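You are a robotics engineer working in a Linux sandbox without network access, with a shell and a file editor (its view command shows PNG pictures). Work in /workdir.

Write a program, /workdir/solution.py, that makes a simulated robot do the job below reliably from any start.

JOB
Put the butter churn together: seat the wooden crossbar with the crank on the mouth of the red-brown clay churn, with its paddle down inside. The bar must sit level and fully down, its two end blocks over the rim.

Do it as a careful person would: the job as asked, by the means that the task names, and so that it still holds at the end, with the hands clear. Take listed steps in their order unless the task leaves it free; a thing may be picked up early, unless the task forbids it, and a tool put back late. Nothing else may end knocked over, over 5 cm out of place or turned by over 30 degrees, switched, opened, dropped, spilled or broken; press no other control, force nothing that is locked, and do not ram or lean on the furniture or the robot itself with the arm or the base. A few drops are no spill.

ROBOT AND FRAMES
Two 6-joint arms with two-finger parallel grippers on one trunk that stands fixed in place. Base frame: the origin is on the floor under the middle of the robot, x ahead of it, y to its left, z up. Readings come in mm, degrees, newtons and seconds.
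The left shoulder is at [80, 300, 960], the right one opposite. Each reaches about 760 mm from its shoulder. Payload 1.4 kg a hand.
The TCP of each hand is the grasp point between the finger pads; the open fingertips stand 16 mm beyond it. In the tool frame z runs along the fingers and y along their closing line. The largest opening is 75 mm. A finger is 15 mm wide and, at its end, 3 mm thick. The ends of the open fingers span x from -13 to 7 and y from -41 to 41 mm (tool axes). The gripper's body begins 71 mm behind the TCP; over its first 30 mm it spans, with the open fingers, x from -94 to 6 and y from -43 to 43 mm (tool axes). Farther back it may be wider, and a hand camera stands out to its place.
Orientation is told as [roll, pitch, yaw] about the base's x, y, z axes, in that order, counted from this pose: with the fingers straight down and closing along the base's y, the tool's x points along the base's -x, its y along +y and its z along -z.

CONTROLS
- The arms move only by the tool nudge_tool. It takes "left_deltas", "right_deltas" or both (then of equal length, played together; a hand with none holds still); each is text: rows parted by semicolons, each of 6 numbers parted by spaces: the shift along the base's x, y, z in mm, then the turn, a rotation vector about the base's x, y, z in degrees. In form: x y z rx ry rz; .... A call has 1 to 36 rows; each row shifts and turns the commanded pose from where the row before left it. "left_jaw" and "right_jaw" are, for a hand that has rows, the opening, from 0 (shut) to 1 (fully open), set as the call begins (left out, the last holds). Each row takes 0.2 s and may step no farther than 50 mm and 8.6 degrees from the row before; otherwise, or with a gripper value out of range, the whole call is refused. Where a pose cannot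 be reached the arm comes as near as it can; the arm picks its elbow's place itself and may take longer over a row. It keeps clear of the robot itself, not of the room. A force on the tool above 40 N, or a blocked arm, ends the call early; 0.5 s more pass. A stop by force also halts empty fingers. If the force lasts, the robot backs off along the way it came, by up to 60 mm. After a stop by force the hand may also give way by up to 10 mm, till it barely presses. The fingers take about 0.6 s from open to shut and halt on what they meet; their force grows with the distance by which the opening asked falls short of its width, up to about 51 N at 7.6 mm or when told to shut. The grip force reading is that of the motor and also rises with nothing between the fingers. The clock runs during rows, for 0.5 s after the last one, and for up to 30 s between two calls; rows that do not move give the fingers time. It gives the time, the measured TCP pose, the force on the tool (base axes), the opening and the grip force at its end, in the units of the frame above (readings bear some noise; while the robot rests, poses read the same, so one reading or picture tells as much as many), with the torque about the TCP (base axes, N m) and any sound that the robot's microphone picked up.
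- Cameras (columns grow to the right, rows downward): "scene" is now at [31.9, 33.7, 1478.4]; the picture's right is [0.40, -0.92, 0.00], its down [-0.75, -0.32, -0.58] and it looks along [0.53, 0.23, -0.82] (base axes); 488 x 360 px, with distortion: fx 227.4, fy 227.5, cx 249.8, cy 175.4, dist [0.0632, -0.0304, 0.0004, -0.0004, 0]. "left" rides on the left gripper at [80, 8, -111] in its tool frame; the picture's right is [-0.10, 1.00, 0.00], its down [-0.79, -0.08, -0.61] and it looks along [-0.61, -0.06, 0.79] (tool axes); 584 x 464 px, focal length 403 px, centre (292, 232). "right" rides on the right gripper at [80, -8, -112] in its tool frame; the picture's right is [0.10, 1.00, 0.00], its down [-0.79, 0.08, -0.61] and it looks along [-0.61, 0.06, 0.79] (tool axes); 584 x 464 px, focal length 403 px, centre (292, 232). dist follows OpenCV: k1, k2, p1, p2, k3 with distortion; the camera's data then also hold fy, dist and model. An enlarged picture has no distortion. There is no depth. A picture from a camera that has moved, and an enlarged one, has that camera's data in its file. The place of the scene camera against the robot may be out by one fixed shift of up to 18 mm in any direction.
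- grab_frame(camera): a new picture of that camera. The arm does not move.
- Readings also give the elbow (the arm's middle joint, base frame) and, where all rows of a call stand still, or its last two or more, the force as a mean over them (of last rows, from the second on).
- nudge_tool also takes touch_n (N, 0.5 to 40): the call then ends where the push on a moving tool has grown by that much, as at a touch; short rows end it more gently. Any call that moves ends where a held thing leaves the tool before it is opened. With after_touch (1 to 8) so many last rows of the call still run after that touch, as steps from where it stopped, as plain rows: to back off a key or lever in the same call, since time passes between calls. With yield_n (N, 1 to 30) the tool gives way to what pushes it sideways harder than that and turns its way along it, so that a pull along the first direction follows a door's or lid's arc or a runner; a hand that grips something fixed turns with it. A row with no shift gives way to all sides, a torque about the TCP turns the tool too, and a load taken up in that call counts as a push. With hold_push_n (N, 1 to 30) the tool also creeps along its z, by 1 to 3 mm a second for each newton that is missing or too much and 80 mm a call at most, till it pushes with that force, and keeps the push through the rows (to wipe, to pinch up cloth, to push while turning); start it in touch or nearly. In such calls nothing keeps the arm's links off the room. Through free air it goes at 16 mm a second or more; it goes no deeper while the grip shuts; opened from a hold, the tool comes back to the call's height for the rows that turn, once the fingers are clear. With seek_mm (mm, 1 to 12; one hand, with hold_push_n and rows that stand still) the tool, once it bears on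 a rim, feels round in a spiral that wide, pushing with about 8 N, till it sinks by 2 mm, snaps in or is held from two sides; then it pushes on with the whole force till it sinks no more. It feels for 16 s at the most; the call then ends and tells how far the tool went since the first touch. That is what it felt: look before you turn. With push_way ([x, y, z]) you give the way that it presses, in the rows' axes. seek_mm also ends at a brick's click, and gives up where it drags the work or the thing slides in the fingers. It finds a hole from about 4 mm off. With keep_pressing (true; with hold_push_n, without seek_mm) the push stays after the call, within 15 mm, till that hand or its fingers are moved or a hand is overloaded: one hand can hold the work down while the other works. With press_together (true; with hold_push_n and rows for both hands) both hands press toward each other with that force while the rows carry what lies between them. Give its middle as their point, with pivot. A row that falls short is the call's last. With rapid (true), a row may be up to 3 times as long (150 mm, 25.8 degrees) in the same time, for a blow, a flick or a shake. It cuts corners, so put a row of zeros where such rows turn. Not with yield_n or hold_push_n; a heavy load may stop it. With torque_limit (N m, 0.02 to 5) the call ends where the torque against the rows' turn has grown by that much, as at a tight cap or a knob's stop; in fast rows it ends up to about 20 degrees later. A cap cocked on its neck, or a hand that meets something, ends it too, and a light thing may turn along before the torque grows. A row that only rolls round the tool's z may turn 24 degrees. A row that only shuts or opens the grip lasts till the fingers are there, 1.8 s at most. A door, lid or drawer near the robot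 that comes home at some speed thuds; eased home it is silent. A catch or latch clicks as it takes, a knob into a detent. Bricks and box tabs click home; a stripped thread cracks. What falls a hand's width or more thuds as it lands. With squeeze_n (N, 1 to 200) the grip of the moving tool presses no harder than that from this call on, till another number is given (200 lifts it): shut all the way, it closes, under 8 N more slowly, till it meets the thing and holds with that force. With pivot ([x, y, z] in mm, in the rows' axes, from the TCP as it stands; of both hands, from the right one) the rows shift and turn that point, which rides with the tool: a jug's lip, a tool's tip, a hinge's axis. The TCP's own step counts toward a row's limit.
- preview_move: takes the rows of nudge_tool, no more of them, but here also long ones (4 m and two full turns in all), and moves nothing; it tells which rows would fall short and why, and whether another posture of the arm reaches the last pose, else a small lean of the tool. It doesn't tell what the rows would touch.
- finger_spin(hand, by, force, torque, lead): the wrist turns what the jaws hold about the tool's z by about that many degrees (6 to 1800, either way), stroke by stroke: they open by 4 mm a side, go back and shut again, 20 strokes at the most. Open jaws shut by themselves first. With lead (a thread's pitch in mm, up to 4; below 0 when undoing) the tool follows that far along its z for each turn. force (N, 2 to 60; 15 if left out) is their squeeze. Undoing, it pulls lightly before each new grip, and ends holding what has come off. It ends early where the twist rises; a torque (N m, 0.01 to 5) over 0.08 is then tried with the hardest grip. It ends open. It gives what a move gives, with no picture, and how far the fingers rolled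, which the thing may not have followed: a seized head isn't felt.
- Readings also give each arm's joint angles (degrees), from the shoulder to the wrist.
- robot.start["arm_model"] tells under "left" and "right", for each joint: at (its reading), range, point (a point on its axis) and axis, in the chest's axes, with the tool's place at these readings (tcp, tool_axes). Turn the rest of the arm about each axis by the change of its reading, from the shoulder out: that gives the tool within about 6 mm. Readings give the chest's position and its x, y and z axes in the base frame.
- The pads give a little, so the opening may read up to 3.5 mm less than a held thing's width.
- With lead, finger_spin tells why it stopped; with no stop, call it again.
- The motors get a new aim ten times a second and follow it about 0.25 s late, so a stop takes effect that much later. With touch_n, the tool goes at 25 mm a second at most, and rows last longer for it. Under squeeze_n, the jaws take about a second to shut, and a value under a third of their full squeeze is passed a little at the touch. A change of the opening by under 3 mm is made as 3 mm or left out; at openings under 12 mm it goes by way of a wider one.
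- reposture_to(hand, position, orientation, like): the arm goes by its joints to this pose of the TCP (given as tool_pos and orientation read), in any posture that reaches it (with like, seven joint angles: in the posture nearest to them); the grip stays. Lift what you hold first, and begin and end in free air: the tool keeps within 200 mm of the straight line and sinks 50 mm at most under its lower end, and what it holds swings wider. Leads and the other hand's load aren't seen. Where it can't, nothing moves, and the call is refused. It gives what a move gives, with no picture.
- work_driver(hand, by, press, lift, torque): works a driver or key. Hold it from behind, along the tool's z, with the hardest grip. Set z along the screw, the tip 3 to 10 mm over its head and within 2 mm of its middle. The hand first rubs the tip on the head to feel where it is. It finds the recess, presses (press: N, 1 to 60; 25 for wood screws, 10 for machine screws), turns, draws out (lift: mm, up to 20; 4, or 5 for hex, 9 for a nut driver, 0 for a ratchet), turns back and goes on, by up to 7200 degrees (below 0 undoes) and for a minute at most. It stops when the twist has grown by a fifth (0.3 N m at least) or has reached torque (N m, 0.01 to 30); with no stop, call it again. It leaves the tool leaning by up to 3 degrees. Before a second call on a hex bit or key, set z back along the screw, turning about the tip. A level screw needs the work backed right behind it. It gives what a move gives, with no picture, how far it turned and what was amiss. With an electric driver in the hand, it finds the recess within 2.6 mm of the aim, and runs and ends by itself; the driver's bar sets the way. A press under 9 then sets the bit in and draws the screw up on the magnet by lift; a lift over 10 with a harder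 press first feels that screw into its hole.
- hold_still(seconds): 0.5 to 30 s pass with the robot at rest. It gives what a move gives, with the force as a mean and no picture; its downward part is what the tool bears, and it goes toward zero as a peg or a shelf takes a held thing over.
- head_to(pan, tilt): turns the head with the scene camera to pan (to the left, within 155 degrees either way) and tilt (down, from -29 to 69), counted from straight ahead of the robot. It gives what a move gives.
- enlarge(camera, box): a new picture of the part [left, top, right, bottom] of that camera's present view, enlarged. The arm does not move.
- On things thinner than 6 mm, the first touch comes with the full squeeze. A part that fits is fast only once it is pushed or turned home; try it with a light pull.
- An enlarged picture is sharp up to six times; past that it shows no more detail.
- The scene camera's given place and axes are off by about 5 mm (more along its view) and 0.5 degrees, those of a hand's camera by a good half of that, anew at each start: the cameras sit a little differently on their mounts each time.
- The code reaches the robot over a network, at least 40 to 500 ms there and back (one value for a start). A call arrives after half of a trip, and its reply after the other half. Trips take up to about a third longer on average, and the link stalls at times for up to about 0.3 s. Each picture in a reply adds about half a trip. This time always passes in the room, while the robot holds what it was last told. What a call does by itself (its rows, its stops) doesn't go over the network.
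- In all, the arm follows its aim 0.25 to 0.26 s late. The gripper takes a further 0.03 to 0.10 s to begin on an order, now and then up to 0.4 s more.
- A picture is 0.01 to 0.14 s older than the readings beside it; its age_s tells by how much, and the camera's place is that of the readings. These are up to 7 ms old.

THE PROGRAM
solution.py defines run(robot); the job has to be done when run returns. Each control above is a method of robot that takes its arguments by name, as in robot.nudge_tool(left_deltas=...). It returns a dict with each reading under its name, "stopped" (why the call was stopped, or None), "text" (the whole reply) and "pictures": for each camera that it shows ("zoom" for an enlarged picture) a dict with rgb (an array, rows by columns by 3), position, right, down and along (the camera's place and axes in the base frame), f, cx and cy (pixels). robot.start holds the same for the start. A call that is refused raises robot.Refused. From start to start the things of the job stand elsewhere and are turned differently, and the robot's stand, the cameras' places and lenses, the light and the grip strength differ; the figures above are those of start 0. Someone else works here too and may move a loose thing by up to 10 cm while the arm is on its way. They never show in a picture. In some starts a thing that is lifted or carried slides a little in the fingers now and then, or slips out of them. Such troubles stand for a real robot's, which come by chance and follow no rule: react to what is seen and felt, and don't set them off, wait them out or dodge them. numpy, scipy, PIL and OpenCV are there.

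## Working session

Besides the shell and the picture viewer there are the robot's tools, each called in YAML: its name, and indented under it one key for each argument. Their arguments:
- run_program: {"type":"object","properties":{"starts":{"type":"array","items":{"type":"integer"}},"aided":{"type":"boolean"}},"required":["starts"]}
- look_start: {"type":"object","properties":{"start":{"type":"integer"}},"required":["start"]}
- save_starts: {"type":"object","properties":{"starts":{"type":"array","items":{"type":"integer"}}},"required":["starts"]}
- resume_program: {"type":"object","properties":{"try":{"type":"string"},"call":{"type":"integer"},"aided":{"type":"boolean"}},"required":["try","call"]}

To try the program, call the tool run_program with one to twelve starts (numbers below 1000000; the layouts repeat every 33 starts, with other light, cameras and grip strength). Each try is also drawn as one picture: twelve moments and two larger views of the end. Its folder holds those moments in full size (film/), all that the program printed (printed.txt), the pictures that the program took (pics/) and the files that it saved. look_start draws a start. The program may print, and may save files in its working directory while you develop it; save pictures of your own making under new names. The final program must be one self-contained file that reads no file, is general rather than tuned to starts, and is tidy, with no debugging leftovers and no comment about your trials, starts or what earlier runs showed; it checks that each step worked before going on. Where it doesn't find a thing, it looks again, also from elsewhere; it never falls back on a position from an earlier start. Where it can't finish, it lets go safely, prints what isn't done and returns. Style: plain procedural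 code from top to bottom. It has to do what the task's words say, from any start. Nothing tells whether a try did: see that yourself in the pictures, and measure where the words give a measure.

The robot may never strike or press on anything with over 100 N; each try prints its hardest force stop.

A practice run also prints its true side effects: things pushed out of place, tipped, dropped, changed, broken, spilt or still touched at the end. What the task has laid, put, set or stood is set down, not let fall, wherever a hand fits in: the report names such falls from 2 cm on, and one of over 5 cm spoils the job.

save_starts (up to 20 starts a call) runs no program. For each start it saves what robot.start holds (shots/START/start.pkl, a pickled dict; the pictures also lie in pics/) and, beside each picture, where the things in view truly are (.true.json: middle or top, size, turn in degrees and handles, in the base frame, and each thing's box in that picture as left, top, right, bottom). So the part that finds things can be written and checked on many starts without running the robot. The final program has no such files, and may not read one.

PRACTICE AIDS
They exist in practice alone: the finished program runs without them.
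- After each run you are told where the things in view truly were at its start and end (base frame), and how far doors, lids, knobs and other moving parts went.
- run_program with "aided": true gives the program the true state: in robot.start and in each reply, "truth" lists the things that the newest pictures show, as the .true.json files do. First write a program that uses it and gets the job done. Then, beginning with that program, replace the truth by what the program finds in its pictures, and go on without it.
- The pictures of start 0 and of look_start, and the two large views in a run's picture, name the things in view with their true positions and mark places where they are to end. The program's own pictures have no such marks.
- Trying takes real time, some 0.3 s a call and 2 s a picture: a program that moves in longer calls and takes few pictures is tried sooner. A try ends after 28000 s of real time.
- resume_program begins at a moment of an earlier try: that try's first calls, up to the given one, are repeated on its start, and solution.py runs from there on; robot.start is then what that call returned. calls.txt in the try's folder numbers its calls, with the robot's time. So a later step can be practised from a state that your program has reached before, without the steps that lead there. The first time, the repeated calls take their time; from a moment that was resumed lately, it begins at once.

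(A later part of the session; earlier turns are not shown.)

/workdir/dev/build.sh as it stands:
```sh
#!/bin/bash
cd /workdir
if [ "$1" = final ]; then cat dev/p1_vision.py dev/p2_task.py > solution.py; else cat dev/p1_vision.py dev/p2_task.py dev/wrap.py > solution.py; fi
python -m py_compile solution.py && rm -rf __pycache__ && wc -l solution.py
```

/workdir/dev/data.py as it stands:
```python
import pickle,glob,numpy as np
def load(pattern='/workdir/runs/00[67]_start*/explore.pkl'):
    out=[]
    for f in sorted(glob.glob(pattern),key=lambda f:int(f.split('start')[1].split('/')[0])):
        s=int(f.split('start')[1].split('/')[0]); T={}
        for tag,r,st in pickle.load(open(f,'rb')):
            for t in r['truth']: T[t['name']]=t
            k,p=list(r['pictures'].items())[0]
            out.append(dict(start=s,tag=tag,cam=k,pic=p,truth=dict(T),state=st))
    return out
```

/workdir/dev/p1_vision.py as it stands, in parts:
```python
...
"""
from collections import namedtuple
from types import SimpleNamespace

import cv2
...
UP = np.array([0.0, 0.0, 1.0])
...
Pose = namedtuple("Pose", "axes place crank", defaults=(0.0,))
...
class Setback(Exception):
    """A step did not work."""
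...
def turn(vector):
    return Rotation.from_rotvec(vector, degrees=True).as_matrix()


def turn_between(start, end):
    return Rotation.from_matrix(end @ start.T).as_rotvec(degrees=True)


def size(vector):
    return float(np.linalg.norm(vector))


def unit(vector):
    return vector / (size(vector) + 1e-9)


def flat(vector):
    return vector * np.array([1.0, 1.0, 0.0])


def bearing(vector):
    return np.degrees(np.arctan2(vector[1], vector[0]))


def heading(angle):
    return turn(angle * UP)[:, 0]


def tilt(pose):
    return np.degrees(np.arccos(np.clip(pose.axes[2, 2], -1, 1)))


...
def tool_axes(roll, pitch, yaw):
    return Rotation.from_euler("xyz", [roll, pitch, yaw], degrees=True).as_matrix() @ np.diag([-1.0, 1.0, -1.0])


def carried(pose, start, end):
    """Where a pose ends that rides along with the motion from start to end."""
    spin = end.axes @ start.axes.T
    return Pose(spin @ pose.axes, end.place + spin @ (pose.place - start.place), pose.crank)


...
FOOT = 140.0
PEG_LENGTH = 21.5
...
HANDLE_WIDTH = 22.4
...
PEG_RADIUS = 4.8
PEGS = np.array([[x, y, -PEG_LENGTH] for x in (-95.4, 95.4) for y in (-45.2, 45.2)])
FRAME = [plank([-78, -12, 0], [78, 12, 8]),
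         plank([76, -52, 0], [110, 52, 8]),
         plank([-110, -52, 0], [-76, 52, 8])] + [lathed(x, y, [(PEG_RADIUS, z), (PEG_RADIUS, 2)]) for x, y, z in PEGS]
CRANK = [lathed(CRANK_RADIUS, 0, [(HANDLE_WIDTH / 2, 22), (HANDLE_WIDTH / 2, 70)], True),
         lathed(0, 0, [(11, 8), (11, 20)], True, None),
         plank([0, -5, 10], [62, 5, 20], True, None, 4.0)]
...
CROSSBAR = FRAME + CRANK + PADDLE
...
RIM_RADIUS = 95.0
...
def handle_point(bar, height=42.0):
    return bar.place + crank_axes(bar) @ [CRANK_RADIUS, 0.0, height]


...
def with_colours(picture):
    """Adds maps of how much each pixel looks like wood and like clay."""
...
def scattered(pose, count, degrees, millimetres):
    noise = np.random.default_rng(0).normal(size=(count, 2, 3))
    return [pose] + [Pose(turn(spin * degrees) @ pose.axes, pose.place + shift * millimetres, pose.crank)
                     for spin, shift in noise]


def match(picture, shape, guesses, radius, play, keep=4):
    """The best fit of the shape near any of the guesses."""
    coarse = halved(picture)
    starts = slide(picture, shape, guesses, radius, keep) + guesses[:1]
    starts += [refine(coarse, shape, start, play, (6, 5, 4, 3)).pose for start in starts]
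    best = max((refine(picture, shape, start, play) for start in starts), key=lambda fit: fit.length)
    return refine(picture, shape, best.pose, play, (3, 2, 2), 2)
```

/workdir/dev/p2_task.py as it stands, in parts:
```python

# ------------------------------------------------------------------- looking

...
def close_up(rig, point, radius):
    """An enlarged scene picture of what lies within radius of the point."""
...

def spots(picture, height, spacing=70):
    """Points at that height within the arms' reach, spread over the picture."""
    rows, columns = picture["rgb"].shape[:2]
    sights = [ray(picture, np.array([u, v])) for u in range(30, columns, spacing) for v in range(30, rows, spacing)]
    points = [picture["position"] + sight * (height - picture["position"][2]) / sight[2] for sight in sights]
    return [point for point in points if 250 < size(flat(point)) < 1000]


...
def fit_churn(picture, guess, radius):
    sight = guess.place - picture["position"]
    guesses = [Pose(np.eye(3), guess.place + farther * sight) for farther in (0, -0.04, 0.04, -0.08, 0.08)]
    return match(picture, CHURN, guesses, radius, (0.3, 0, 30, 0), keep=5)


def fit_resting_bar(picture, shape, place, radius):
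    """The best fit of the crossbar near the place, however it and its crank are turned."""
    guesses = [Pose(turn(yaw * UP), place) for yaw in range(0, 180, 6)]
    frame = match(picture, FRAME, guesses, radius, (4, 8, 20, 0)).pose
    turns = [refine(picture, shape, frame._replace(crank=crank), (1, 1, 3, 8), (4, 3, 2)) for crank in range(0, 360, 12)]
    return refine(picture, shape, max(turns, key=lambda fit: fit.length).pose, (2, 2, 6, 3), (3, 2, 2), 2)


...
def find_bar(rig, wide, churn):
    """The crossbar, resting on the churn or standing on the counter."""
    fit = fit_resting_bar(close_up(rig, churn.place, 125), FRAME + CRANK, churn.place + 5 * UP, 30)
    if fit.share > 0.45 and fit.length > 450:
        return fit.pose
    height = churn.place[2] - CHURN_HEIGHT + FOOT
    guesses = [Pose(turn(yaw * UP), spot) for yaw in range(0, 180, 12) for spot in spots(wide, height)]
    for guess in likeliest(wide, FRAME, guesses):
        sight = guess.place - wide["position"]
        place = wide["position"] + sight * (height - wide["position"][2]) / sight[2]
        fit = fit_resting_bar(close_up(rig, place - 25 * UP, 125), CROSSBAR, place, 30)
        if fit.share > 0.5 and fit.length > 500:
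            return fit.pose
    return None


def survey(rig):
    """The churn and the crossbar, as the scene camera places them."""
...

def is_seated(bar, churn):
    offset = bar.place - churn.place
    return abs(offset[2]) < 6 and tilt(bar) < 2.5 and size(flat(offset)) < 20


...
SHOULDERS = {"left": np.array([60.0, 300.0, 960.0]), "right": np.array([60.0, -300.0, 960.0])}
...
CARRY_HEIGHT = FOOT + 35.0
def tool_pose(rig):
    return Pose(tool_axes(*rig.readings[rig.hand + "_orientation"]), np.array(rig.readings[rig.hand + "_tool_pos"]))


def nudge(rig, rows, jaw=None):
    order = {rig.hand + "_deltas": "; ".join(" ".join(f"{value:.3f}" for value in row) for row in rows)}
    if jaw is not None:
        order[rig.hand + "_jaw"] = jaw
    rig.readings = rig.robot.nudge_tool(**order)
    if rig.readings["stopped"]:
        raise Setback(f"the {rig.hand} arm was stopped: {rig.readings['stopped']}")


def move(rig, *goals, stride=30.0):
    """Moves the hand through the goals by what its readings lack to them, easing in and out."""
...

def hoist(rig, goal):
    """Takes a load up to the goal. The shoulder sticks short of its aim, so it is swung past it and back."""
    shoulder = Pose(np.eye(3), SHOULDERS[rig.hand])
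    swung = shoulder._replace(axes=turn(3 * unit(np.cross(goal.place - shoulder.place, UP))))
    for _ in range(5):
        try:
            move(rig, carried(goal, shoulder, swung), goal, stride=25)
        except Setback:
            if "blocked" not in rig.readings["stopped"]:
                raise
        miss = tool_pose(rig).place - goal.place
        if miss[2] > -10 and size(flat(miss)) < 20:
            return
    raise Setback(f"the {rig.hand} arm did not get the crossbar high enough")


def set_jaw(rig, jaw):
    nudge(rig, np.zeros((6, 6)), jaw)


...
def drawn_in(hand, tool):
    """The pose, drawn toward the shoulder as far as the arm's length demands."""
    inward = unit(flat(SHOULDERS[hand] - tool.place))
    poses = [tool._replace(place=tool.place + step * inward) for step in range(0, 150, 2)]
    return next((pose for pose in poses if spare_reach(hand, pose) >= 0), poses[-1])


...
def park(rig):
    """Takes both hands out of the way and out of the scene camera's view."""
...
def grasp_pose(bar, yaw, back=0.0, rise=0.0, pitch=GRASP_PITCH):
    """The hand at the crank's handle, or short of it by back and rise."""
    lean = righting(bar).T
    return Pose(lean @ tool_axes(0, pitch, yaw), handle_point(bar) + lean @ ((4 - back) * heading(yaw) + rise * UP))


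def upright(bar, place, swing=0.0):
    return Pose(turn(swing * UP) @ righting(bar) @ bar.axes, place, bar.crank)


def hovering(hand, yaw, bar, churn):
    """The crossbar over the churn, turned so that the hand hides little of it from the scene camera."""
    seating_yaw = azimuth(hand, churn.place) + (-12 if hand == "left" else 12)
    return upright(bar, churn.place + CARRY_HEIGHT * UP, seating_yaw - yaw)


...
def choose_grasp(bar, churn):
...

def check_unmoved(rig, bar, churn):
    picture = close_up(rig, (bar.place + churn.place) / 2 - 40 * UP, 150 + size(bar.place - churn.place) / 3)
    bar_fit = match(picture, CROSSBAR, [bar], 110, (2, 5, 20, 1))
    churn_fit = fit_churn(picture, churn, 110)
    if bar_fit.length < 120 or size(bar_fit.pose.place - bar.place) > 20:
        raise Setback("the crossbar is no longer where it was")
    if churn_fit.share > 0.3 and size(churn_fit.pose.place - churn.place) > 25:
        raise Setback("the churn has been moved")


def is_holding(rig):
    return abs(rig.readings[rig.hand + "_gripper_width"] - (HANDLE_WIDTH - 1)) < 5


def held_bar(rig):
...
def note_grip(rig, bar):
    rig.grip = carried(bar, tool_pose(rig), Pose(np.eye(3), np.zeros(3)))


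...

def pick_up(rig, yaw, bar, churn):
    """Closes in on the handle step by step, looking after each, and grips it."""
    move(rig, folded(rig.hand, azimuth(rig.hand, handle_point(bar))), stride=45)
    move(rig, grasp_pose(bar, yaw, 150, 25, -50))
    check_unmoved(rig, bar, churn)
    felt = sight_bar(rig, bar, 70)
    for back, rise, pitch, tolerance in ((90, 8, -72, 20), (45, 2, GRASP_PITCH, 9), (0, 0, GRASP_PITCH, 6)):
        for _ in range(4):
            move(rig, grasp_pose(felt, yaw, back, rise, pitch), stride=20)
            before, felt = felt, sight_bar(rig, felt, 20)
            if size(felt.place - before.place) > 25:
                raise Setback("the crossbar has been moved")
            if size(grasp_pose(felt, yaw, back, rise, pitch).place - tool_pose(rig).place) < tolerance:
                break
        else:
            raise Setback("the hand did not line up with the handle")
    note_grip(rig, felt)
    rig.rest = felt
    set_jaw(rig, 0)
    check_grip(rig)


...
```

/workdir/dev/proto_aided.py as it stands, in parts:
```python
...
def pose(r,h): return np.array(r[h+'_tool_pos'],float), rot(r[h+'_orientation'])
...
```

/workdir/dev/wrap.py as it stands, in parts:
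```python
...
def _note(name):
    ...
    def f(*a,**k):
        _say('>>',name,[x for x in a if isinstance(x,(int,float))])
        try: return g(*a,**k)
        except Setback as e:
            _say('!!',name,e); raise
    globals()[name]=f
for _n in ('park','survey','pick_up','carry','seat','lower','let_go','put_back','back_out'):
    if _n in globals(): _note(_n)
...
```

View /workdir/pics/a.png

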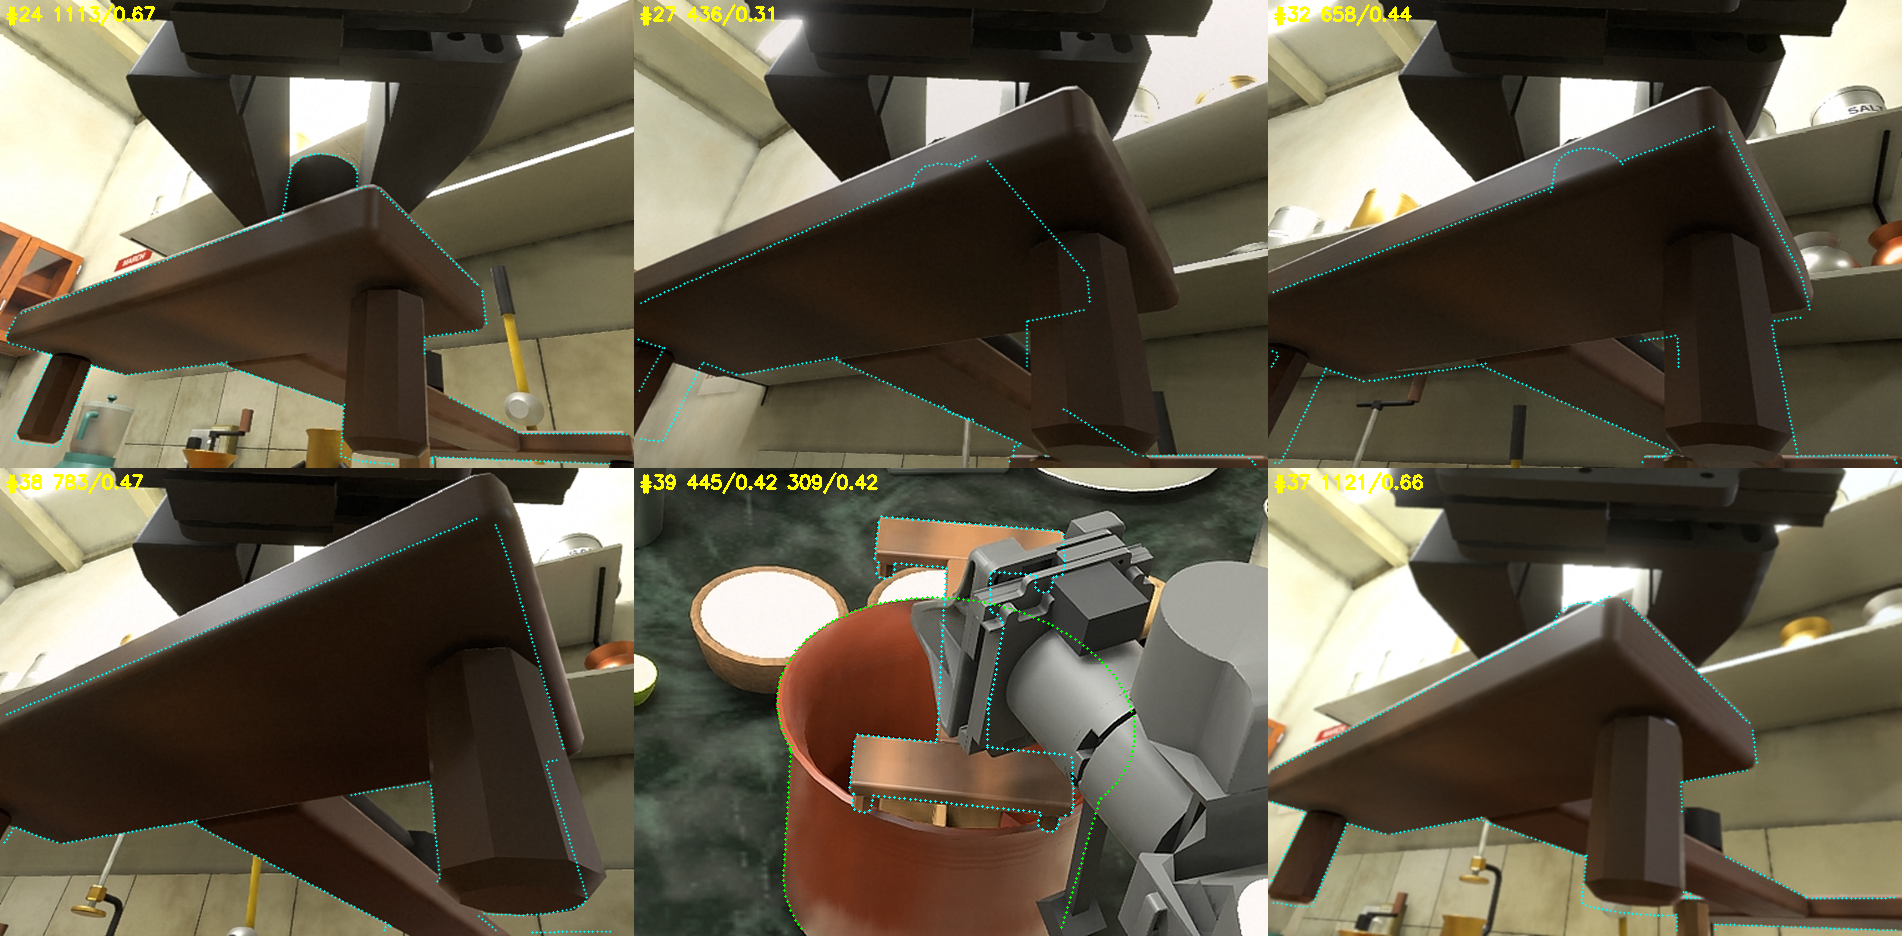

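```bash
cd /workdir && python - <<'E'
s=open('dev/p2_task.py').read()
s=s.replace('''    rig.readings = rig.robot.nudge_tool(**order)
''','''    before = tool_pose(rig)
    rig.readings = rig.robot.nudge_tool(**order)
    if rig.load:
        now, held_at = tool_pose(rig), handle_point(rig.load)
        rig.load = carried(rig.load, Pose(before.axes, held_at), Pose(now.axes, held_at + now.place - before.place))
''')
s=s.replace('''def nudge(rig, rows, jaw=None):
''','''def nudge(rig, rows, jaw=None):
    """Sends the rows and lets the held crossbar, if any, follow the hand's readings."""
''')
a=s.index("def hoist(rig, goal)"); b=s.index("def set_jaw")
s=s[:a]+s[b:]
s=s.replace("((4 - back) * heading(yaw)","((3 - back) * heading(yaw)")
s=s.replace('''def spots(picture, height, spacing=70):''','''def at_height(picture, sight, height):
    return picture["position"] + sight * (height - picture["position"][2]) / sight[2]


def spots(picture, height, spacing=70):''')
s=s.replace('''    points = [picture["position"] + sight * (height - picture["position"][2]) / sight[2] for sight in sights]
''','''    points = [at_height(picture, sight, height) for sight in sights]
''')
s=s.replace('''        sight = guess.place - wide["position"]
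        place = wide["position"] + sight * (height - wide["position"][2]) / sight[2]
''','''        place = at_height(wide, guess.place - wide["position"], height)
''')
s=s.replace('''def fit_resting_bar(''','''def follow_churn(picture, churn, radius):
    """The churn where it was or where it has been moved to on the counter; None if it is not seen."""
    fit = fit_churn(picture, churn, radius)
    place = at_height(picture, fit.pose.place - picture["position"], churn.place[2])
    if fit.length < 150 or size(place - fit.pose.place) > 50:
        return None
    return churn if size(place - churn.place) < 6 else churn._replace(place=place)


def fit_resting_bar(''')
a=s.index("def check_unmoved")
b=s.index("def pick_up")
s=s[:a]+'''def check_unmoved(rig, bar, churn):
    picture = close_up(rig, (bar.place + churn.place) / 2 - 40 * UP, 150 + size(bar.place - churn.place) / 3)
    fit = match(picture, CROSSBAR, [bar], 110, (2, 5, 20, 1))
    if fit.length < 120 or size(fit.pose.place - bar.place) > 20:
        raise Setback("the crossbar is no longer where it was")
    if size((follow_churn(picture, churn, 110) or churn).place - churn.place) > 25:
        raise Setback("the churn has been moved")


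def is_holding(rig):
    return abs(rig.readings[rig.hand + "_gripper_width"] - (HANDLE_WIDTH - 2)) < 6


'''+s[b:]
a=s.index("    note_grip(rig, felt)")
s=s[:a]+'''    rig.load = rig.rest = bar
    set_jaw(rig, 0)
    if not is_holding(rig):
        raise Setback("the fingers missed the handle")


# ------------------------------------------------------- carrying and seating

def hand_for(rig, goal):
    """The pose of the tool that takes the held crossbar to the goal."""
    tool, bar = tool_pose(rig), rig.load
    return drawn_in(rig.hand, Pose(goal.axes @ bar.axes.T @ tool.axes, tool.place + handle_point(goal) - handle_point(bar)))


def watch(rig, slack):
    """Looks where the held crossbar really is. Gives the picture, or None if it does not show there."""
    if not is_holding(rig):
        raise Setback("the crossbar has slipped out of the fingers")
    for spread in (slack, 2 * slack):
        picture = close_up(rig, rig.load.place - 25 * UP, 110 + spread)
        fit = match(picture, CROSSBAR, scattered(rig.load, 80, 4, spread / 4), spread, (5, 5, spread / 2, 0), keep=6)
        if fit.length > 280:
            rig.load = fit.pose
            return picture
    return None


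def hoist(rig, goal):
    """Takes the crossbar up to the goal. The loaded shoulder sticks short of its aim, so it swings past and back."""
    tool = hand_for(rig, goal)
    shoulder = Pose(np.eye(3), SHOULDERS[rig.hand])
    swung = shoulder._replace(axes=turn(3 * unit(np.cross(tool.place - shoulder.place, UP))))
    for _ in range(5):
        try:
            move(rig, carried(tool, shoulder, swung), tool, stride=25)
        except Setback:
            if "blocked" not in rig.readings["stopped"]:
                raise
        miss = tool_pose(rig).place - tool.place
        if miss[2] > -10 and size(flat(miss)) < 20:
            return
    raise Setback(f"the {rig.hand} arm did not get the crossbar high enough")


def paddle_foot(bar):
    return bar.place - FOOT * bar.axes[:, 2]


def lift(rig, churn):
    """Lifts the crossbar until its paddle is higher than the churn's rim."""
    for _ in range(3):
        hoist(rig, upright(rig.load, flat(rig.load.place) + (churn.place[2] + CARRY_HEIGHT) * UP))
        watch(rig, 30)
        if paddle_foot(rig.load)[2] > churn.place[2] + 18:
            return
    raise Setback("the paddle does not clear the rim")


def carry(rig, churn):
    """Takes the crossbar over the churn's mouth; gives the churn as it stands now."""
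    for _ in range(4):
        hoist(rig, hovering(rig.hand, bearing(tool_pose(rig).axes[:, 2]), rig.load, churn))
        seen = watch(rig, 35)
        churn = follow_churn(close_up(rig, churn.place - 60 * UP, 220), churn, 130)
        if not churn:
            raise Setback("the churn is no longer where it was")
        if seen and size(flat(paddle_foot(rig.load) - churn.place)) < 25:
            return churn
    raise Setback("the paddle did not get over the churn's mouth")


def lower(rig, churn, offset):
    """Moves the crossbar to be level and at that offset from the mouth; gives the churn as it stands now."""
    move(rig, hand_for(rig, upright(rig.load, churn.place + offset)), stride=12)
    picture = watch(rig, 20)
    churn = picture and follow_churn(picture, churn, 15)
    if not churn:
        raise Setback("the crossbar and the churn are not both seen")
    return churn


def seat(rig, churn):
    """Lowers the paddle into the churn and the bar onto the rim, with the pegs outside it."""
    for along in (0, 4, -4):
        aside = along * flat(rig.load.axes[:, 0])
        churn = lower(rig, churn, aside + 60 * UP)
        for gap in (12, 9, 7, 7):
            churn = lower(rig, churn, aside + (PEG_LENGTH + gap) * UP)
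            if peg_clearance(rig.load, churn.place + aside) > 2.5 and tilt(rig.load) < 2.5:
                break
        for height in (8, 0, 0):
            churn = lower(rig, churn, aside + height * UP)
            if height == 0 and is_seated(rig.load, churn, slack=1.4):
                return
            if tilt(rig.load) > 5 or peg_clearance(rig.load, churn.place) < -4:
                break
        hoist(rig, upright(rig.load, churn.place + 85 * UP))
        watch(rig, 20)
    raise Setback("the crossbar did not go down on the rim")


# ---------------------------------------------------------------- letting go

def put_back(rig, churn):
    """Stands the held crossbar where it was taken from."""
    rest = rig.rest.place
    if size(rig.load.place - rest) > 20:
        lift(rig, churn)
        hoist(rig, upright(rig.rest, flat(rest) + rig.load.place[2] * UP))
        watch(rig, 35)
    for height in (30, 5, -3, -3, -3):
        if rig.load.place[2] < rest[2] + 4 and tilt(rig.load) < 3:
            break
        move(rig, hand_for(rig, upright(rig.load, rest + height * UP)), stride=15)
        watch(rig, 20)


def let_go(rig):
    """Opens the hand and backs it away from the handle."""
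    rig.load = None
    set_jaw(rig, 1)
    tool = tool_pose(rig)
    yaw = bearing(tool.axes[:, 2])
    move(rig, tool._replace(place=tool.place - 60 * heading(yaw) + 8 * UP), stride=15)
    move(rig, Pose(tool_axes(0, -55, yaw), tool.place - 100 * heading(yaw) + 80 * UP))


def back_out(rig, churn):
    """Leaves the crossbar resting and the hand clear, as far as the arm allows."""
    with suppress(Setback, rig.robot.Refused):
        if rig.load and is_holding(rig):
            put_back(rig, churn)
    with suppress(Setback, rig.robot.Refused):
        let_go(rig)


def run(robot):
    rig = SimpleNamespace(robot=robot, readings=robot.start, view=None, hand=None, load=None, rest=None)
    for tries_left in range(4, -1, -1):
        at_work = False
        try:
            park(rig)
            churn, bar = survey(rig)
            if is_seated(bar, churn):
                print("The crossbar sits level on the churn with its paddle inside.")
                return
            if tries_left:
                rig.hand, yaw = choose_grasp(bar, churn)
                at_work = True
                pick_up(rig, yaw, bar, churn)
                lift(rig, churn)
                churn = carry(rig, churn)
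                seat(rig, churn)
                let_go(rig)
        except (Setback, robot.Refused) as setback:
            print(f"Setback: {setback}.")
            if at_work:
                back_out(rig, churn)
    print("Not done: the crossbar is not seated on the churn.")
'''
a=s.index("def is_seated"); b=s.index("# ------",a)
s=s[:a]+'''def is_seated(bar, churn, slack=1.0):
    offset = bar.place - churn.place
    return abs(offset[2]) < 5.5 * slack and tilt(bar) < 2.5 * slack and size(flat(offset)) < 20


def peg_clearance(bar, mouth):
    """The least gap between a peg and the rim, seen from above."""
    pegs = PEGS @ bar.axes.T + bar.place - mouth
    return np.linalg.norm(pegs[:, :2], axis=1).min() - PEG_RADIUS - RIM_RADIUS


'''+s[b:]
open('dev/p2_task.py','w').write(s)
v=open('dev/p1_vision.py').read()
v=v.replace("from collections import namedtuple\n","from collections import namedtuple\nfrom contextlib import suppress\n")
open('dev/p1_vision.py','w').write(v)
w=open('dev/wrap.py').read()
w=w.replace("'carry','seat'","'lift','carry','seat'").replace("[x for x in a if isinstance(x,(int,float))]","[np.round(x,1) for x in a if isinstance(x,(int,float,np.ndarray))]")
open('dev/wrap.py','w').write(w)
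E
dev/build.sh
cat > dev/t8.py <<'E'
import sys,pickle,glob,time; sys.path.insert(0,'/workdir/dev')
from p1_vision import *
from data import load
from multiprocessing import Pool
np.set_printoptions(precision=1,suppress=True,linewidth=200)
cases=[]
for f in sorted(glob.glob('/workdir/runs/01[23]*/log.pkl')):
    L=pickle.load(open(f,'rb')); n=0
    for i,e in enumerate(L):
        if e['name']=='enlarge' and len(e['fits'])==2 and e['state'] and min(e['state']['left_gripper_width'],e['state']['right_gripper_width'])<30:
            n+=1
            if n<=4: cases.append((f.split('/')[3],n,e['pic'],Pose(*e['fits'][0][1])))
def job(c):
    d,n,pic,ref=c; pic=with_colours(pic); rng=np.random.default_rng(hash(d)%1000+n); out=[]
    for shape in (CROSSBAR,FRAME+CRANK):
        rng=np.random.default_rng(int(d.split('start')[1])*10+n)
        prior=Pose(turn(unit(rng.normal(size=3))*7)@ref.axes,ref.place+unit(rng.normal(size=3))*20,ref.crank)
        m=match(pic,shape,scattered(prior,80,4,5),20,(5,5,10,0),keep=6)
        out+=[size(m.pose.place-ref.place),size(turn_between(ref.axes,m.pose.axes)),m.length,(m.pose.place-ref.place)[2]]
    return d,n,np.array(out)
with Pool(2) as p: R=p.map(job,cases)
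for n in (1,2,3,4):
    v=np.array([r[2] for r in R if r[1]==n]); print(n,'median',np.median(v,0),'max',v.max(0),'min',v.min(0))
for r in R:
    if r[2][0]>4 or r[2][4]>4: print(r)
E
OMP_NUM_THREADS=1 python dev/t8.py
```

```text
773 solution.py
1 median [  0.    0.  583.6  -0.    1.4   0.3 376.7   0.5] max [  0.    0.  666.4   0.    3.3   0.6 465.9   1.3] min [  0.    0.  511.5  -0.    0.2   0.1 336.7  -1.8]
2 median [  2.1   0.2 586.9  -1.1   0.    0.  475.2   0. ] max [  4.3   0.6 730.3   1.5   0.3   0.1 570.2   0.1] min [  0.1   0.  526.5  -2.2   0.    0.  401.8  -0.2]
3 median [  0.4   0.1 513.3  -0.1   0.    0.  496.2  -0. ] max [ 10.1   3.1 704.1   0.6   7.4   4.3 601.1   0. ] min [  0.1   0.  425.3  -6.6   0.    0.  394.8  -7.4]
4 median [  0.5   0.1 516.5  -0.1   0.    0.  518.5  -0. ] max [ 12.    7.6 718.5   0.8  15.5   9.9 615.4   0.2] min [  0.    0.  382.7 -12.    0.    0.  391.7 -15.4]
('013_start19', 3, array([ 10.1,   0.6, 443.3,  -6.6,   0. ,   0. , 424.6,   0. ]))
('013_start21', 3, array([  6.2,   0.4, 533.1,  -4.1,   0.1,   0. , 517.2,  -0. ]))
('013_start22', 3, array([  5.5,   3.1, 425.3,  -5.5,   7.4,   4.3, 394.8,  -7.4]))
('013_start22', 4, array([ 12. ,   7.6, 382.7, -12. ,  15.5,   9.9, 391.7, -15.4]))
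('013_start24', 2, array([  4.3,   0.6, 530.2,  -2.2,   0. ,   0.1, 447.1,   0. ]))
```

```bash
cd /workdir && cat dev/p2_task.py
```

```text
# ------------------------------------------------------------------- looking

def aim_head(rig, pan):
    rig.robot.head_to(pan=pan, tilt=45)
    rig.view = with_colours(rig.robot.grab_frame(camera="scene")["pictures"]["scene"])


def close_up(rig, point, radius):
    """An enlarged scene picture of what lies within radius of the point."""
    view = rig.view
    local = view["axes"] @ (point - view["position"])
    lens = np.array([[view["f"], 0, view["cx"]], [0, view["f"], view["cy"]], [0, 0, 1]])
    distortion = np.array(view.get("dist", np.zeros(5)), float)
    middle = cv2.projectPoints(local[None], np.zeros(3), np.zeros(3), lens, distortion)[0].ravel()
    frame = np.array(view["rgb"].shape[1::-1])
    half = frame * min(radius * view["f"] / local[2] / frame[1], 0.5)
    middle = np.clip(middle, half, frame - half)
    box = [int(edge) for edge in np.r_[middle - half, middle + half]]
    return with_colours(rig.robot.enlarge(camera="scene", box=box)["pictures"]["zoom"])


def hand_picture(rig):
    return with_colours(rig.robot.grab_frame(camera=rig.hand)["pictures"][rig.hand])


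def at_height(picture, sight, height):
    return picture["position"] + sight * (height - picture["position"][2]) / sight[2]


def spots(picture, height, spacing=70):
    """Points at that height within the arms' reach, spread over the picture."""
    rows, columns = picture["rgb"].shape[:2]
    sights = [ray(picture, np.array([u, v])) for u in range(30, columns, spacing) for v in range(30, rows, spacing)]
    points = [at_height(picture, sight, height) for sight in sights]
    return [point for point in points if 250 < size(flat(point)) < 1000]


def likeliest(picture, shape, guesses, count=3):
    """The places in a wide picture that deserve a closer look."""
    fits = [refine(picture, shape, start, (1, 10, 40, 3)) for start in slide(picture, shape, guesses, 75, 24)]
    places = []
    for fit in sorted(fits, key=lambda fit: -fit.length * fit.share):
        if all(size(flat(fit.pose.place - other.place)) > 70 for other in places):
            places.append(fit.pose)
    return places[:count]


def fit_churn(picture, guess, radius):
    sight = guess.place - picture["position"]
    guesses = [Pose(np.eye(3), guess.place + farther * sight) for farther in (0, -0.04, 0.04, -0.08, 0.08)]
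    return match(picture, CHURN, guesses, radius, (0.3, 0, 30, 0), keep=5)


def follow_churn(picture, churn, radius):
    """The churn where it was or where it has been moved to on the counter; None if it is not seen."""
    fit = fit_churn(picture, churn, radius)
    place = at_height(picture, fit.pose.place - picture["position"], churn.place[2])
    if fit.length < 150 or size(place - fit.pose.place) > 50:
        return None
    return churn if size(place - churn.place) < 6 else churn._replace(place=place)


def fit_resting_bar(picture, shape, place, radius):
    """The best fit of the crossbar near the place, however it and its crank are turned."""
    guesses = [Pose(turn(yaw * UP), place) for yaw in range(0, 180, 6)]
    frame = match(picture, FRAME, guesses, radius, (4, 8, 20, 0)).pose
    turns = [refine(picture, shape, frame._replace(crank=crank), (1, 1, 3, 8), (4, 3, 2)) for crank in range(0, 360, 12)]
    return refine(picture, shape, max(turns, key=lambda fit: fit.length).pose, (2, 2, 6, 3), (3, 2, 2), 2)


def find_churn(rig, wide):
    guesses = [Pose(np.eye(3), spot) for height in (850, 950, 1050) for spot in spots(wide, height)]
    for guess in likeliest(wide, CHURN, guesses):
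        fit = fit_churn(close_up(rig, guess.place - 60 * UP, 135), guess, 30)
        if fit.share > 0.5 and fit.length > 350:
            return fit.pose
    return None


def find_bar(rig, wide, churn):
    """The crossbar, resting on the churn or standing on the counter."""
    fit = fit_resting_bar(close_up(rig, churn.place, 125), FRAME + CRANK, churn.place + 5 * UP, 30)
    if fit.share > 0.45 and fit.length > 450:
        return fit.pose
    height = churn.place[2] - CHURN_HEIGHT + FOOT
    guesses = [Pose(turn(yaw * UP), spot) for yaw in range(0, 180, 12) for spot in spots(wide, height)]
    for guess in likeliest(wide, FRAME, guesses):
        place = at_height(wide, guess.place - wide["position"], height)
        fit = fit_resting_bar(close_up(rig, place - 25 * UP, 125), CROSSBAR, place, 30)
        if fit.share > 0.5 and fit.length > 500:
            return fit.pose
    return None


def survey(rig):
    """The churn and the crossbar, as the scene camera places them."""
    churn = None
    for pan in (0, 30, -30):
        aim_head(rig, pan)
        wide = close_up(rig, 660 * heading(pan) + 900 * UP, 290)
        churn = churn or find_churn(rig, wide)
        bar = churn and find_bar(rig, wide, churn)
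        if bar:
            if pan:
                aim_head(rig, bearing(churn.place + bar.place))
            return churn, bar
    raise Setback("the crossbar was not found upright" if churn else "the churn was not found")


def is_seated(bar, churn, slack=1.0):
    offset = bar.place - churn.place
    return abs(offset[2]) < 5.5 * slack and tilt(bar) < 2.5 * slack and size(flat(offset)) < 20


def peg_clearance(bar, mouth):
    """The least gap between a peg and the rim, seen from above."""
    pegs = PEGS @ bar.axes.T + bar.place - mouth
    return np.linalg.norm(pegs[:, :2], axis=1).min() - PEG_RADIUS - RIM_RADIUS


# -------------------------------------------------------------------- moving

SHOULDERS = {"left": np.array([60.0, 300.0, 960.0]), "right": np.array([60.0, -300.0, 960.0])}
GRASP_PITCH = -85.0
CARRY_HEIGHT = FOOT + 35.0


def tool_pose(rig):
    return Pose(tool_axes(*rig.readings[rig.hand + "_orientation"]), np.array(rig.readings[rig.hand + "_tool_pos"]))


def nudge(rig, rows, jaw=None):
    """Sends the rows and lets the held crossbar, if any, follow the hand's readings."""
    order = {rig.hand + "_deltas": "; ".join(" ".join(f"{value:.3f}" for value in row) for row in rows)}
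    if jaw is not None:
        order[rig.hand + "_jaw"] = jaw
    before = tool_pose(rig)
    rig.readings = rig.robot.nudge_tool(**order)
    if rig.load:
        now, held_at = tool_pose(rig), handle_point(rig.load)
        rig.load = carried(rig.load, Pose(before.axes, held_at), Pose(now.axes, held_at + now.place - before.place))
    if rig.readings["stopped"]:
        raise Setback(f"the {rig.hand} arm was stopped: {rig.readings['stopped']}")


def move(rig, *goals, stride=30.0):
    """Moves the hand through the goals by what its readings lack to them, easing in and out."""
    rows = []
    for start, goal in zip((tool_pose(rig),) + goals, goals):
        change = np.r_[goal.place - start.place, turn_between(start.axes, goal.axes)]
        count = max(2, int(np.ceil(1.6 * max(size(change[:3]) / stride, size(change[3:]) / 7))))
        pace = np.sin(np.pi * (np.arange(count) + 0.5) / count)
        rows.extend(np.outer(pace / pace.sum(), change))
    rows.extend(np.zeros((2, 6)))
    for first in range(0, len(rows), 36):
        nudge(rig, rows[first:first + 36])


def set_jaw(rig, jaw):
    nudge(rig, np.zeros((6, 6)), jaw)


def spare_reach(hand, tool):
    """How much the arm could still stretch at this pose of the tool."""
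    knuckle = tool.place + tool.axes @ [-44.5, 0.0, -166.0]
    outward = unit(flat(knuckle - SHOULDERS[hand]))
    sideways = np.cross(UP, outward)
    wrist = knuckle - 74 * unit(tool.axes[:, 2] - sideways * (sideways @ tool.axes[:, 2]))
    return 505 - size(wrist - SHOULDERS[hand] - 20 * outward)


def drawn_in(hand, tool):
    """The pose, drawn toward the shoulder as far as the arm's length demands."""
    inward = unit(flat(SHOULDERS[hand] - tool.place))
    poses = [tool._replace(place=tool.place + step * inward) for step in range(0, 150, 2)]
    return next((pose for pose in poses if spare_reach(hand, pose) >= 0), poses[-1])


def azimuth(hand, point):
    return bearing(point - SHOULDERS[hand])


def folded(hand, yaw):
    """A pose of the hand near its shoulder and well above the counter."""
    return Pose(tool_axes(0, -45, yaw), SHOULDERS[hand] + 300 * heading(yaw) + 110 * UP)


def park(rig):
    """Takes both hands out of the way and out of the scene camera's view."""
    for rig.hand, yaw in zip(HANDS, (25, -25)):
        goal = folded(rig.hand, yaw)
        place = tool_pose(rig).place
        if size(place - goal.place) > 40:
            move(rig, folded(rig.hand, azimuth(rig.hand, place)))
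            move(rig, goal, stride=45)


# ---------------------------------------------------------------- picking up

def grasp_pose(bar, yaw, back=0.0, rise=0.0, pitch=GRASP_PITCH):
    """The hand at the crank's handle, or short of it by back and rise."""
    lean = righting(bar).T
    return Pose(lean @ tool_axes(0, pitch, yaw), handle_point(bar) + lean @ ((3 - back) * heading(yaw) + rise * UP))


def upright(bar, place, swing=0.0):
    return Pose(turn(swing * UP) @ righting(bar) @ bar.axes, place, bar.crank)


def hovering(hand, yaw, bar, churn):
    """The crossbar over the churn, turned so that the hand hides little of it from the scene camera."""
    seating_yaw = azimuth(hand, churn.place) + (-12 if hand == "left" else 12)
    return upright(bar, churn.place + CARRY_HEIGHT * UP, seating_yaw - yaw)


def grasp_margin(hand, yaw, bar, churn):
    """The tightest margin, in reach or in room for the hand's camera, of doing the job with this grasp."""
    grasp = grasp_pose(bar, yaw)
    hover = carried(grasp, bar, hovering(hand, yaw, bar, churn))
    camera_path = grasp.place - np.outer(range(105, 300, 10), heading(yaw))
    from_bar = (np.abs((camera_path - bar.place) @ bar.axes)[:, :2] - BAR_CORNER).max(1).min()
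    from_shaft, from_churn = (np.linalg.norm((camera_path - thing.place)[:, :2], axis=1).min() for thing in (bar, churn))
    if from_bar < 15 or from_shaft < RIM_RADIUS + 20:
        return 0.0
    return min(spare_reach(hand, grasp) + 10, spare_reach(hand, hover) + 10, from_churn - RIM_RADIUS - 20)


def choose_grasp(bar, churn):
    options = []
    for hand in HANDS:
        for aside in range(-60, 61, 10):
            yaw = azimuth(hand, handle_point(bar)) + aside
            margin = grasp_margin(hand, yaw, bar, churn)
            if margin > 0:
                options.append((margin - 0.8 * abs(aside), hand, yaw))
    if not options:
        raise Setback("neither hand can both take the crossbar and reach the churn")
    return max(options)[1:]


def sight_bar(rig, expected, slack):
    """The crossbar as the hand's camera places it, within about slack of where it is expected."""
    for spread in (slack, 1.5 * slack):
        guesses = scattered(expected, 50, 1 + spread / 30, spread / 6)
        fit = match(hand_picture(rig), CROSSBAR, guesses, spread, (2 + spread / 10, 2 + spread / 10, spread / 2, 2))
        if fit.share > 0.35 and fit.length > 350:
            return fit.pose
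    raise Setback("the hand's camera does not see the crossbar where it was")


def check_unmoved(rig, bar, churn):
    picture = close_up(rig, (bar.place + churn.place) / 2 - 40 * UP, 150 + size(bar.place - churn.place) / 3)
    fit = match(picture, CROSSBAR, [bar], 110, (2, 5, 20, 1))
    if fit.length < 120 or size(fit.pose.place - bar.place) > 20:
        raise Setback("the crossbar is no longer where it was")
    if size((follow_churn(picture, churn, 110) or churn).place - churn.place) > 25:
        raise Setback("the churn has been moved")


def is_holding(rig):
    return abs(rig.readings[rig.hand + "_gripper_width"] - (HANDLE_WIDTH - 2)) < 6


def pick_up(rig, yaw, bar, churn):
    """Closes in on the handle step by step, looking after each, and grips it."""
    move(rig, folded(rig.hand, azimuth(rig.hand, handle_point(bar))), stride=45)
    move(rig, grasp_pose(bar, yaw, 150, 25, -50))
    check_unmoved(rig, bar, churn)
    felt = sight_bar(rig, bar, 70)
    for back, rise, pitch, tolerance in ((90, 8, -72, 20), (45, 2, GRASP_PITCH, 9), (0, 0, GRASP_PITCH, 6)):
        for _ in range(4):
            move(rig, grasp_pose(felt, yaw, back, rise, pitch), stride=20)
            before, felt = felt, sight_bar(rig, felt, 20)
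            if size(felt.place - before.place) > 25:
                raise Setback("the crossbar has been moved")
            if size(grasp_pose(felt, yaw, back, rise, pitch).place - tool_pose(rig).place) < tolerance:
                break
        else:
            raise Setback("the hand did not line up with the handle")
    rig.load = rig.rest = bar
    set_jaw(rig, 0)
    if not is_holding(rig):
        raise Setback("the fingers missed the handle")


# ------------------------------------------------------- carrying and seating

def hand_for(rig, goal):
    """The pose of the tool that takes the held crossbar to the goal."""
    tool, bar = tool_pose(rig), rig.load
    return drawn_in(rig.hand, Pose(goal.axes @ bar.axes.T @ tool.axes, tool.place + handle_point(goal) - handle_point(bar)))


def watch(rig, slack):
    """Looks where the held crossbar really is. Gives the picture, or None if it does not show there."""
    if not is_holding(rig):
        raise Setback("the crossbar has slipped out of the fingers")
    for spread in (slack, 2 * slack):
        picture = close_up(rig, rig.load.place - 25 * UP, 110 + spread)
        fit = match(picture, CROSSBAR, scattered(rig.load, 80, 4, spread / 4), spread, (5, 5, spread / 2, 0), keep=6)
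        if fit.length > 280:
            rig.load = fit.pose
            return picture
    return None


def hoist(rig, goal):
    """Takes the crossbar up to the goal. The loaded shoulder sticks short of its aim, so it swings past and back."""
    tool = hand_for(rig, goal)
    shoulder = Pose(np.eye(3), SHOULDERS[rig.hand])
    swung = shoulder._replace(axes=turn(3 * unit(np.cross(tool.place - shoulder.place, UP))))
    for _ in range(5):
        try:
            move(rig, carried(tool, shoulder, swung), tool, stride=25)
        except Setback:
            if "blocked" not in rig.readings["stopped"]:
                raise
        miss = tool_pose(rig).place - tool.place
        if miss[2] > -10 and size(flat(miss)) < 20:
            return
    raise Setback(f"the {rig.hand} arm did not get the crossbar high enough")


def paddle_foot(bar):
    return bar.place - FOOT * bar.axes[:, 2]


def lift(rig, churn):
    """Lifts the crossbar until its paddle is higher than the churn's rim."""
    for _ in range(3):
        hoist(rig, upright(rig.load, flat(rig.load.place) + (churn.place[2] + CARRY_HEIGHT) * UP))
        watch(rig, 30)
        if paddle_foot(rig.load)[2] > churn.place[2] + 18:
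            return
    raise Setback("the paddle does not clear the rim")


def carry(rig, churn):
    """Takes the crossbar over the churn's mouth; gives the churn as it stands now."""
    for _ in range(4):
        hoist(rig, hovering(rig.hand, bearing(tool_pose(rig).axes[:, 2]), rig.load, churn))
        seen = watch(rig, 35)
        churn = follow_churn(close_up(rig, churn.place - 60 * UP, 220), churn, 130)
        if not churn:
            raise Setback("the churn is no longer where it was")
        if seen and size(flat(paddle_foot(rig.load) - churn.place)) < 25:
            return churn
    raise Setback("the paddle did not get over the churn's mouth")


def lower(rig, churn, offset):
    """Moves the crossbar to be level and at that offset from the mouth; gives the churn as it stands now."""
    move(rig, hand_for(rig, upright(rig.load, churn.place + offset)), stride=12)
    picture = watch(rig, 20)
    churn = picture and follow_churn(picture, churn, 15)
    if not churn:
        raise Setback("the crossbar and the churn are not both seen")
    return churn


def seat(rig, churn):
    """Lowers the paddle into the churn and the bar onto the rim, with the pegs outside it."""
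    for along in (0, 4, -4):
        aside = along * flat(rig.load.axes[:, 0])
        churn = lower(rig, churn, aside + 60 * UP)
        for gap in (12, 9, 7, 7):
            churn = lower(rig, churn, aside + (PEG_LENGTH + gap) * UP)
            if peg_clearance(rig.load, churn.place + aside) > 2.5 and tilt(rig.load) < 2.5:
                break
        for height in (8, 0, 0):
            churn = lower(rig, churn, aside + height * UP)
            if height == 0 and is_seated(rig.load, churn, slack=1.4):
                return
            if tilt(rig.load) > 5 or peg_clearance(rig.load, churn.place) < -4:
                break
        hoist(rig, upright(rig.load, churn.place + 85 * UP))
        watch(rig, 20)
    raise Setback("the crossbar did not go down on the rim")


# ---------------------------------------------------------------- letting go

def put_back(rig, churn):
    """Stands the held crossbar where it was taken from."""
    rest = rig.rest.place
    if size(rig.load.place - rest) > 20:
        lift(rig, churn)
        hoist(rig, upright(rig.rest, flat(rest) + rig.load.place[2] * UP))
        watch(rig, 35)
    for height in (30, 5, -3, -3, -3):
        if rig.load.place[2] < rest[2] + 4 and tilt(rig.load) < 3:
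            break
        move(rig, hand_for(rig, upright(rig.load, rest + height * UP)), stride=15)
        watch(rig, 20)


def let_go(rig):
    """Opens the hand and backs it away from the handle."""
    rig.load = None
    set_jaw(rig, 1)
    tool = tool_pose(rig)
    yaw = bearing(tool.axes[:, 2])
    move(rig, tool._replace(place=tool.place - 60 * heading(yaw) + 8 * UP), stride=15)
    move(rig, Pose(tool_axes(0, -55, yaw), tool.place - 100 * heading(yaw) + 80 * UP))


def back_out(rig, churn):
    """Leaves the crossbar resting and the hand clear, as far as the arm allows."""
    with suppress(Setback, rig.robot.Refused):
        if rig.load and is_holding(rig):
            put_back(rig, churn)
    with suppress(Setback, rig.robot.Refused):
        let_go(rig)


def run(robot):
    rig = SimpleNamespace(robot=robot, readings=robot.start, view=None, hand=None, load=None, rest=None)
    for tries_left in range(4, -1, -1):
        at_work = False
        try:
            park(rig)
            churn, bar = survey(rig)
            if is_seated(bar, churn):
                print("The crossbar sits level on the churn with its paddle inside.")
                return
            if tries_left:
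                rig.hand, yaw = choose_grasp(bar, churn)
                at_work = True
                pick_up(rig, yaw, bar, churn)
                lift(rig, churn)
                churn = carry(rig, churn)
                seat(rig, churn)
                let_go(rig)
        except (Setback, robot.Refused) as setback:
            print(f"Setback: {setback}.")
            if at_work:
                back_out(rig, churn)
    print("Not done: the crossbar is not seated on the churn.")
```

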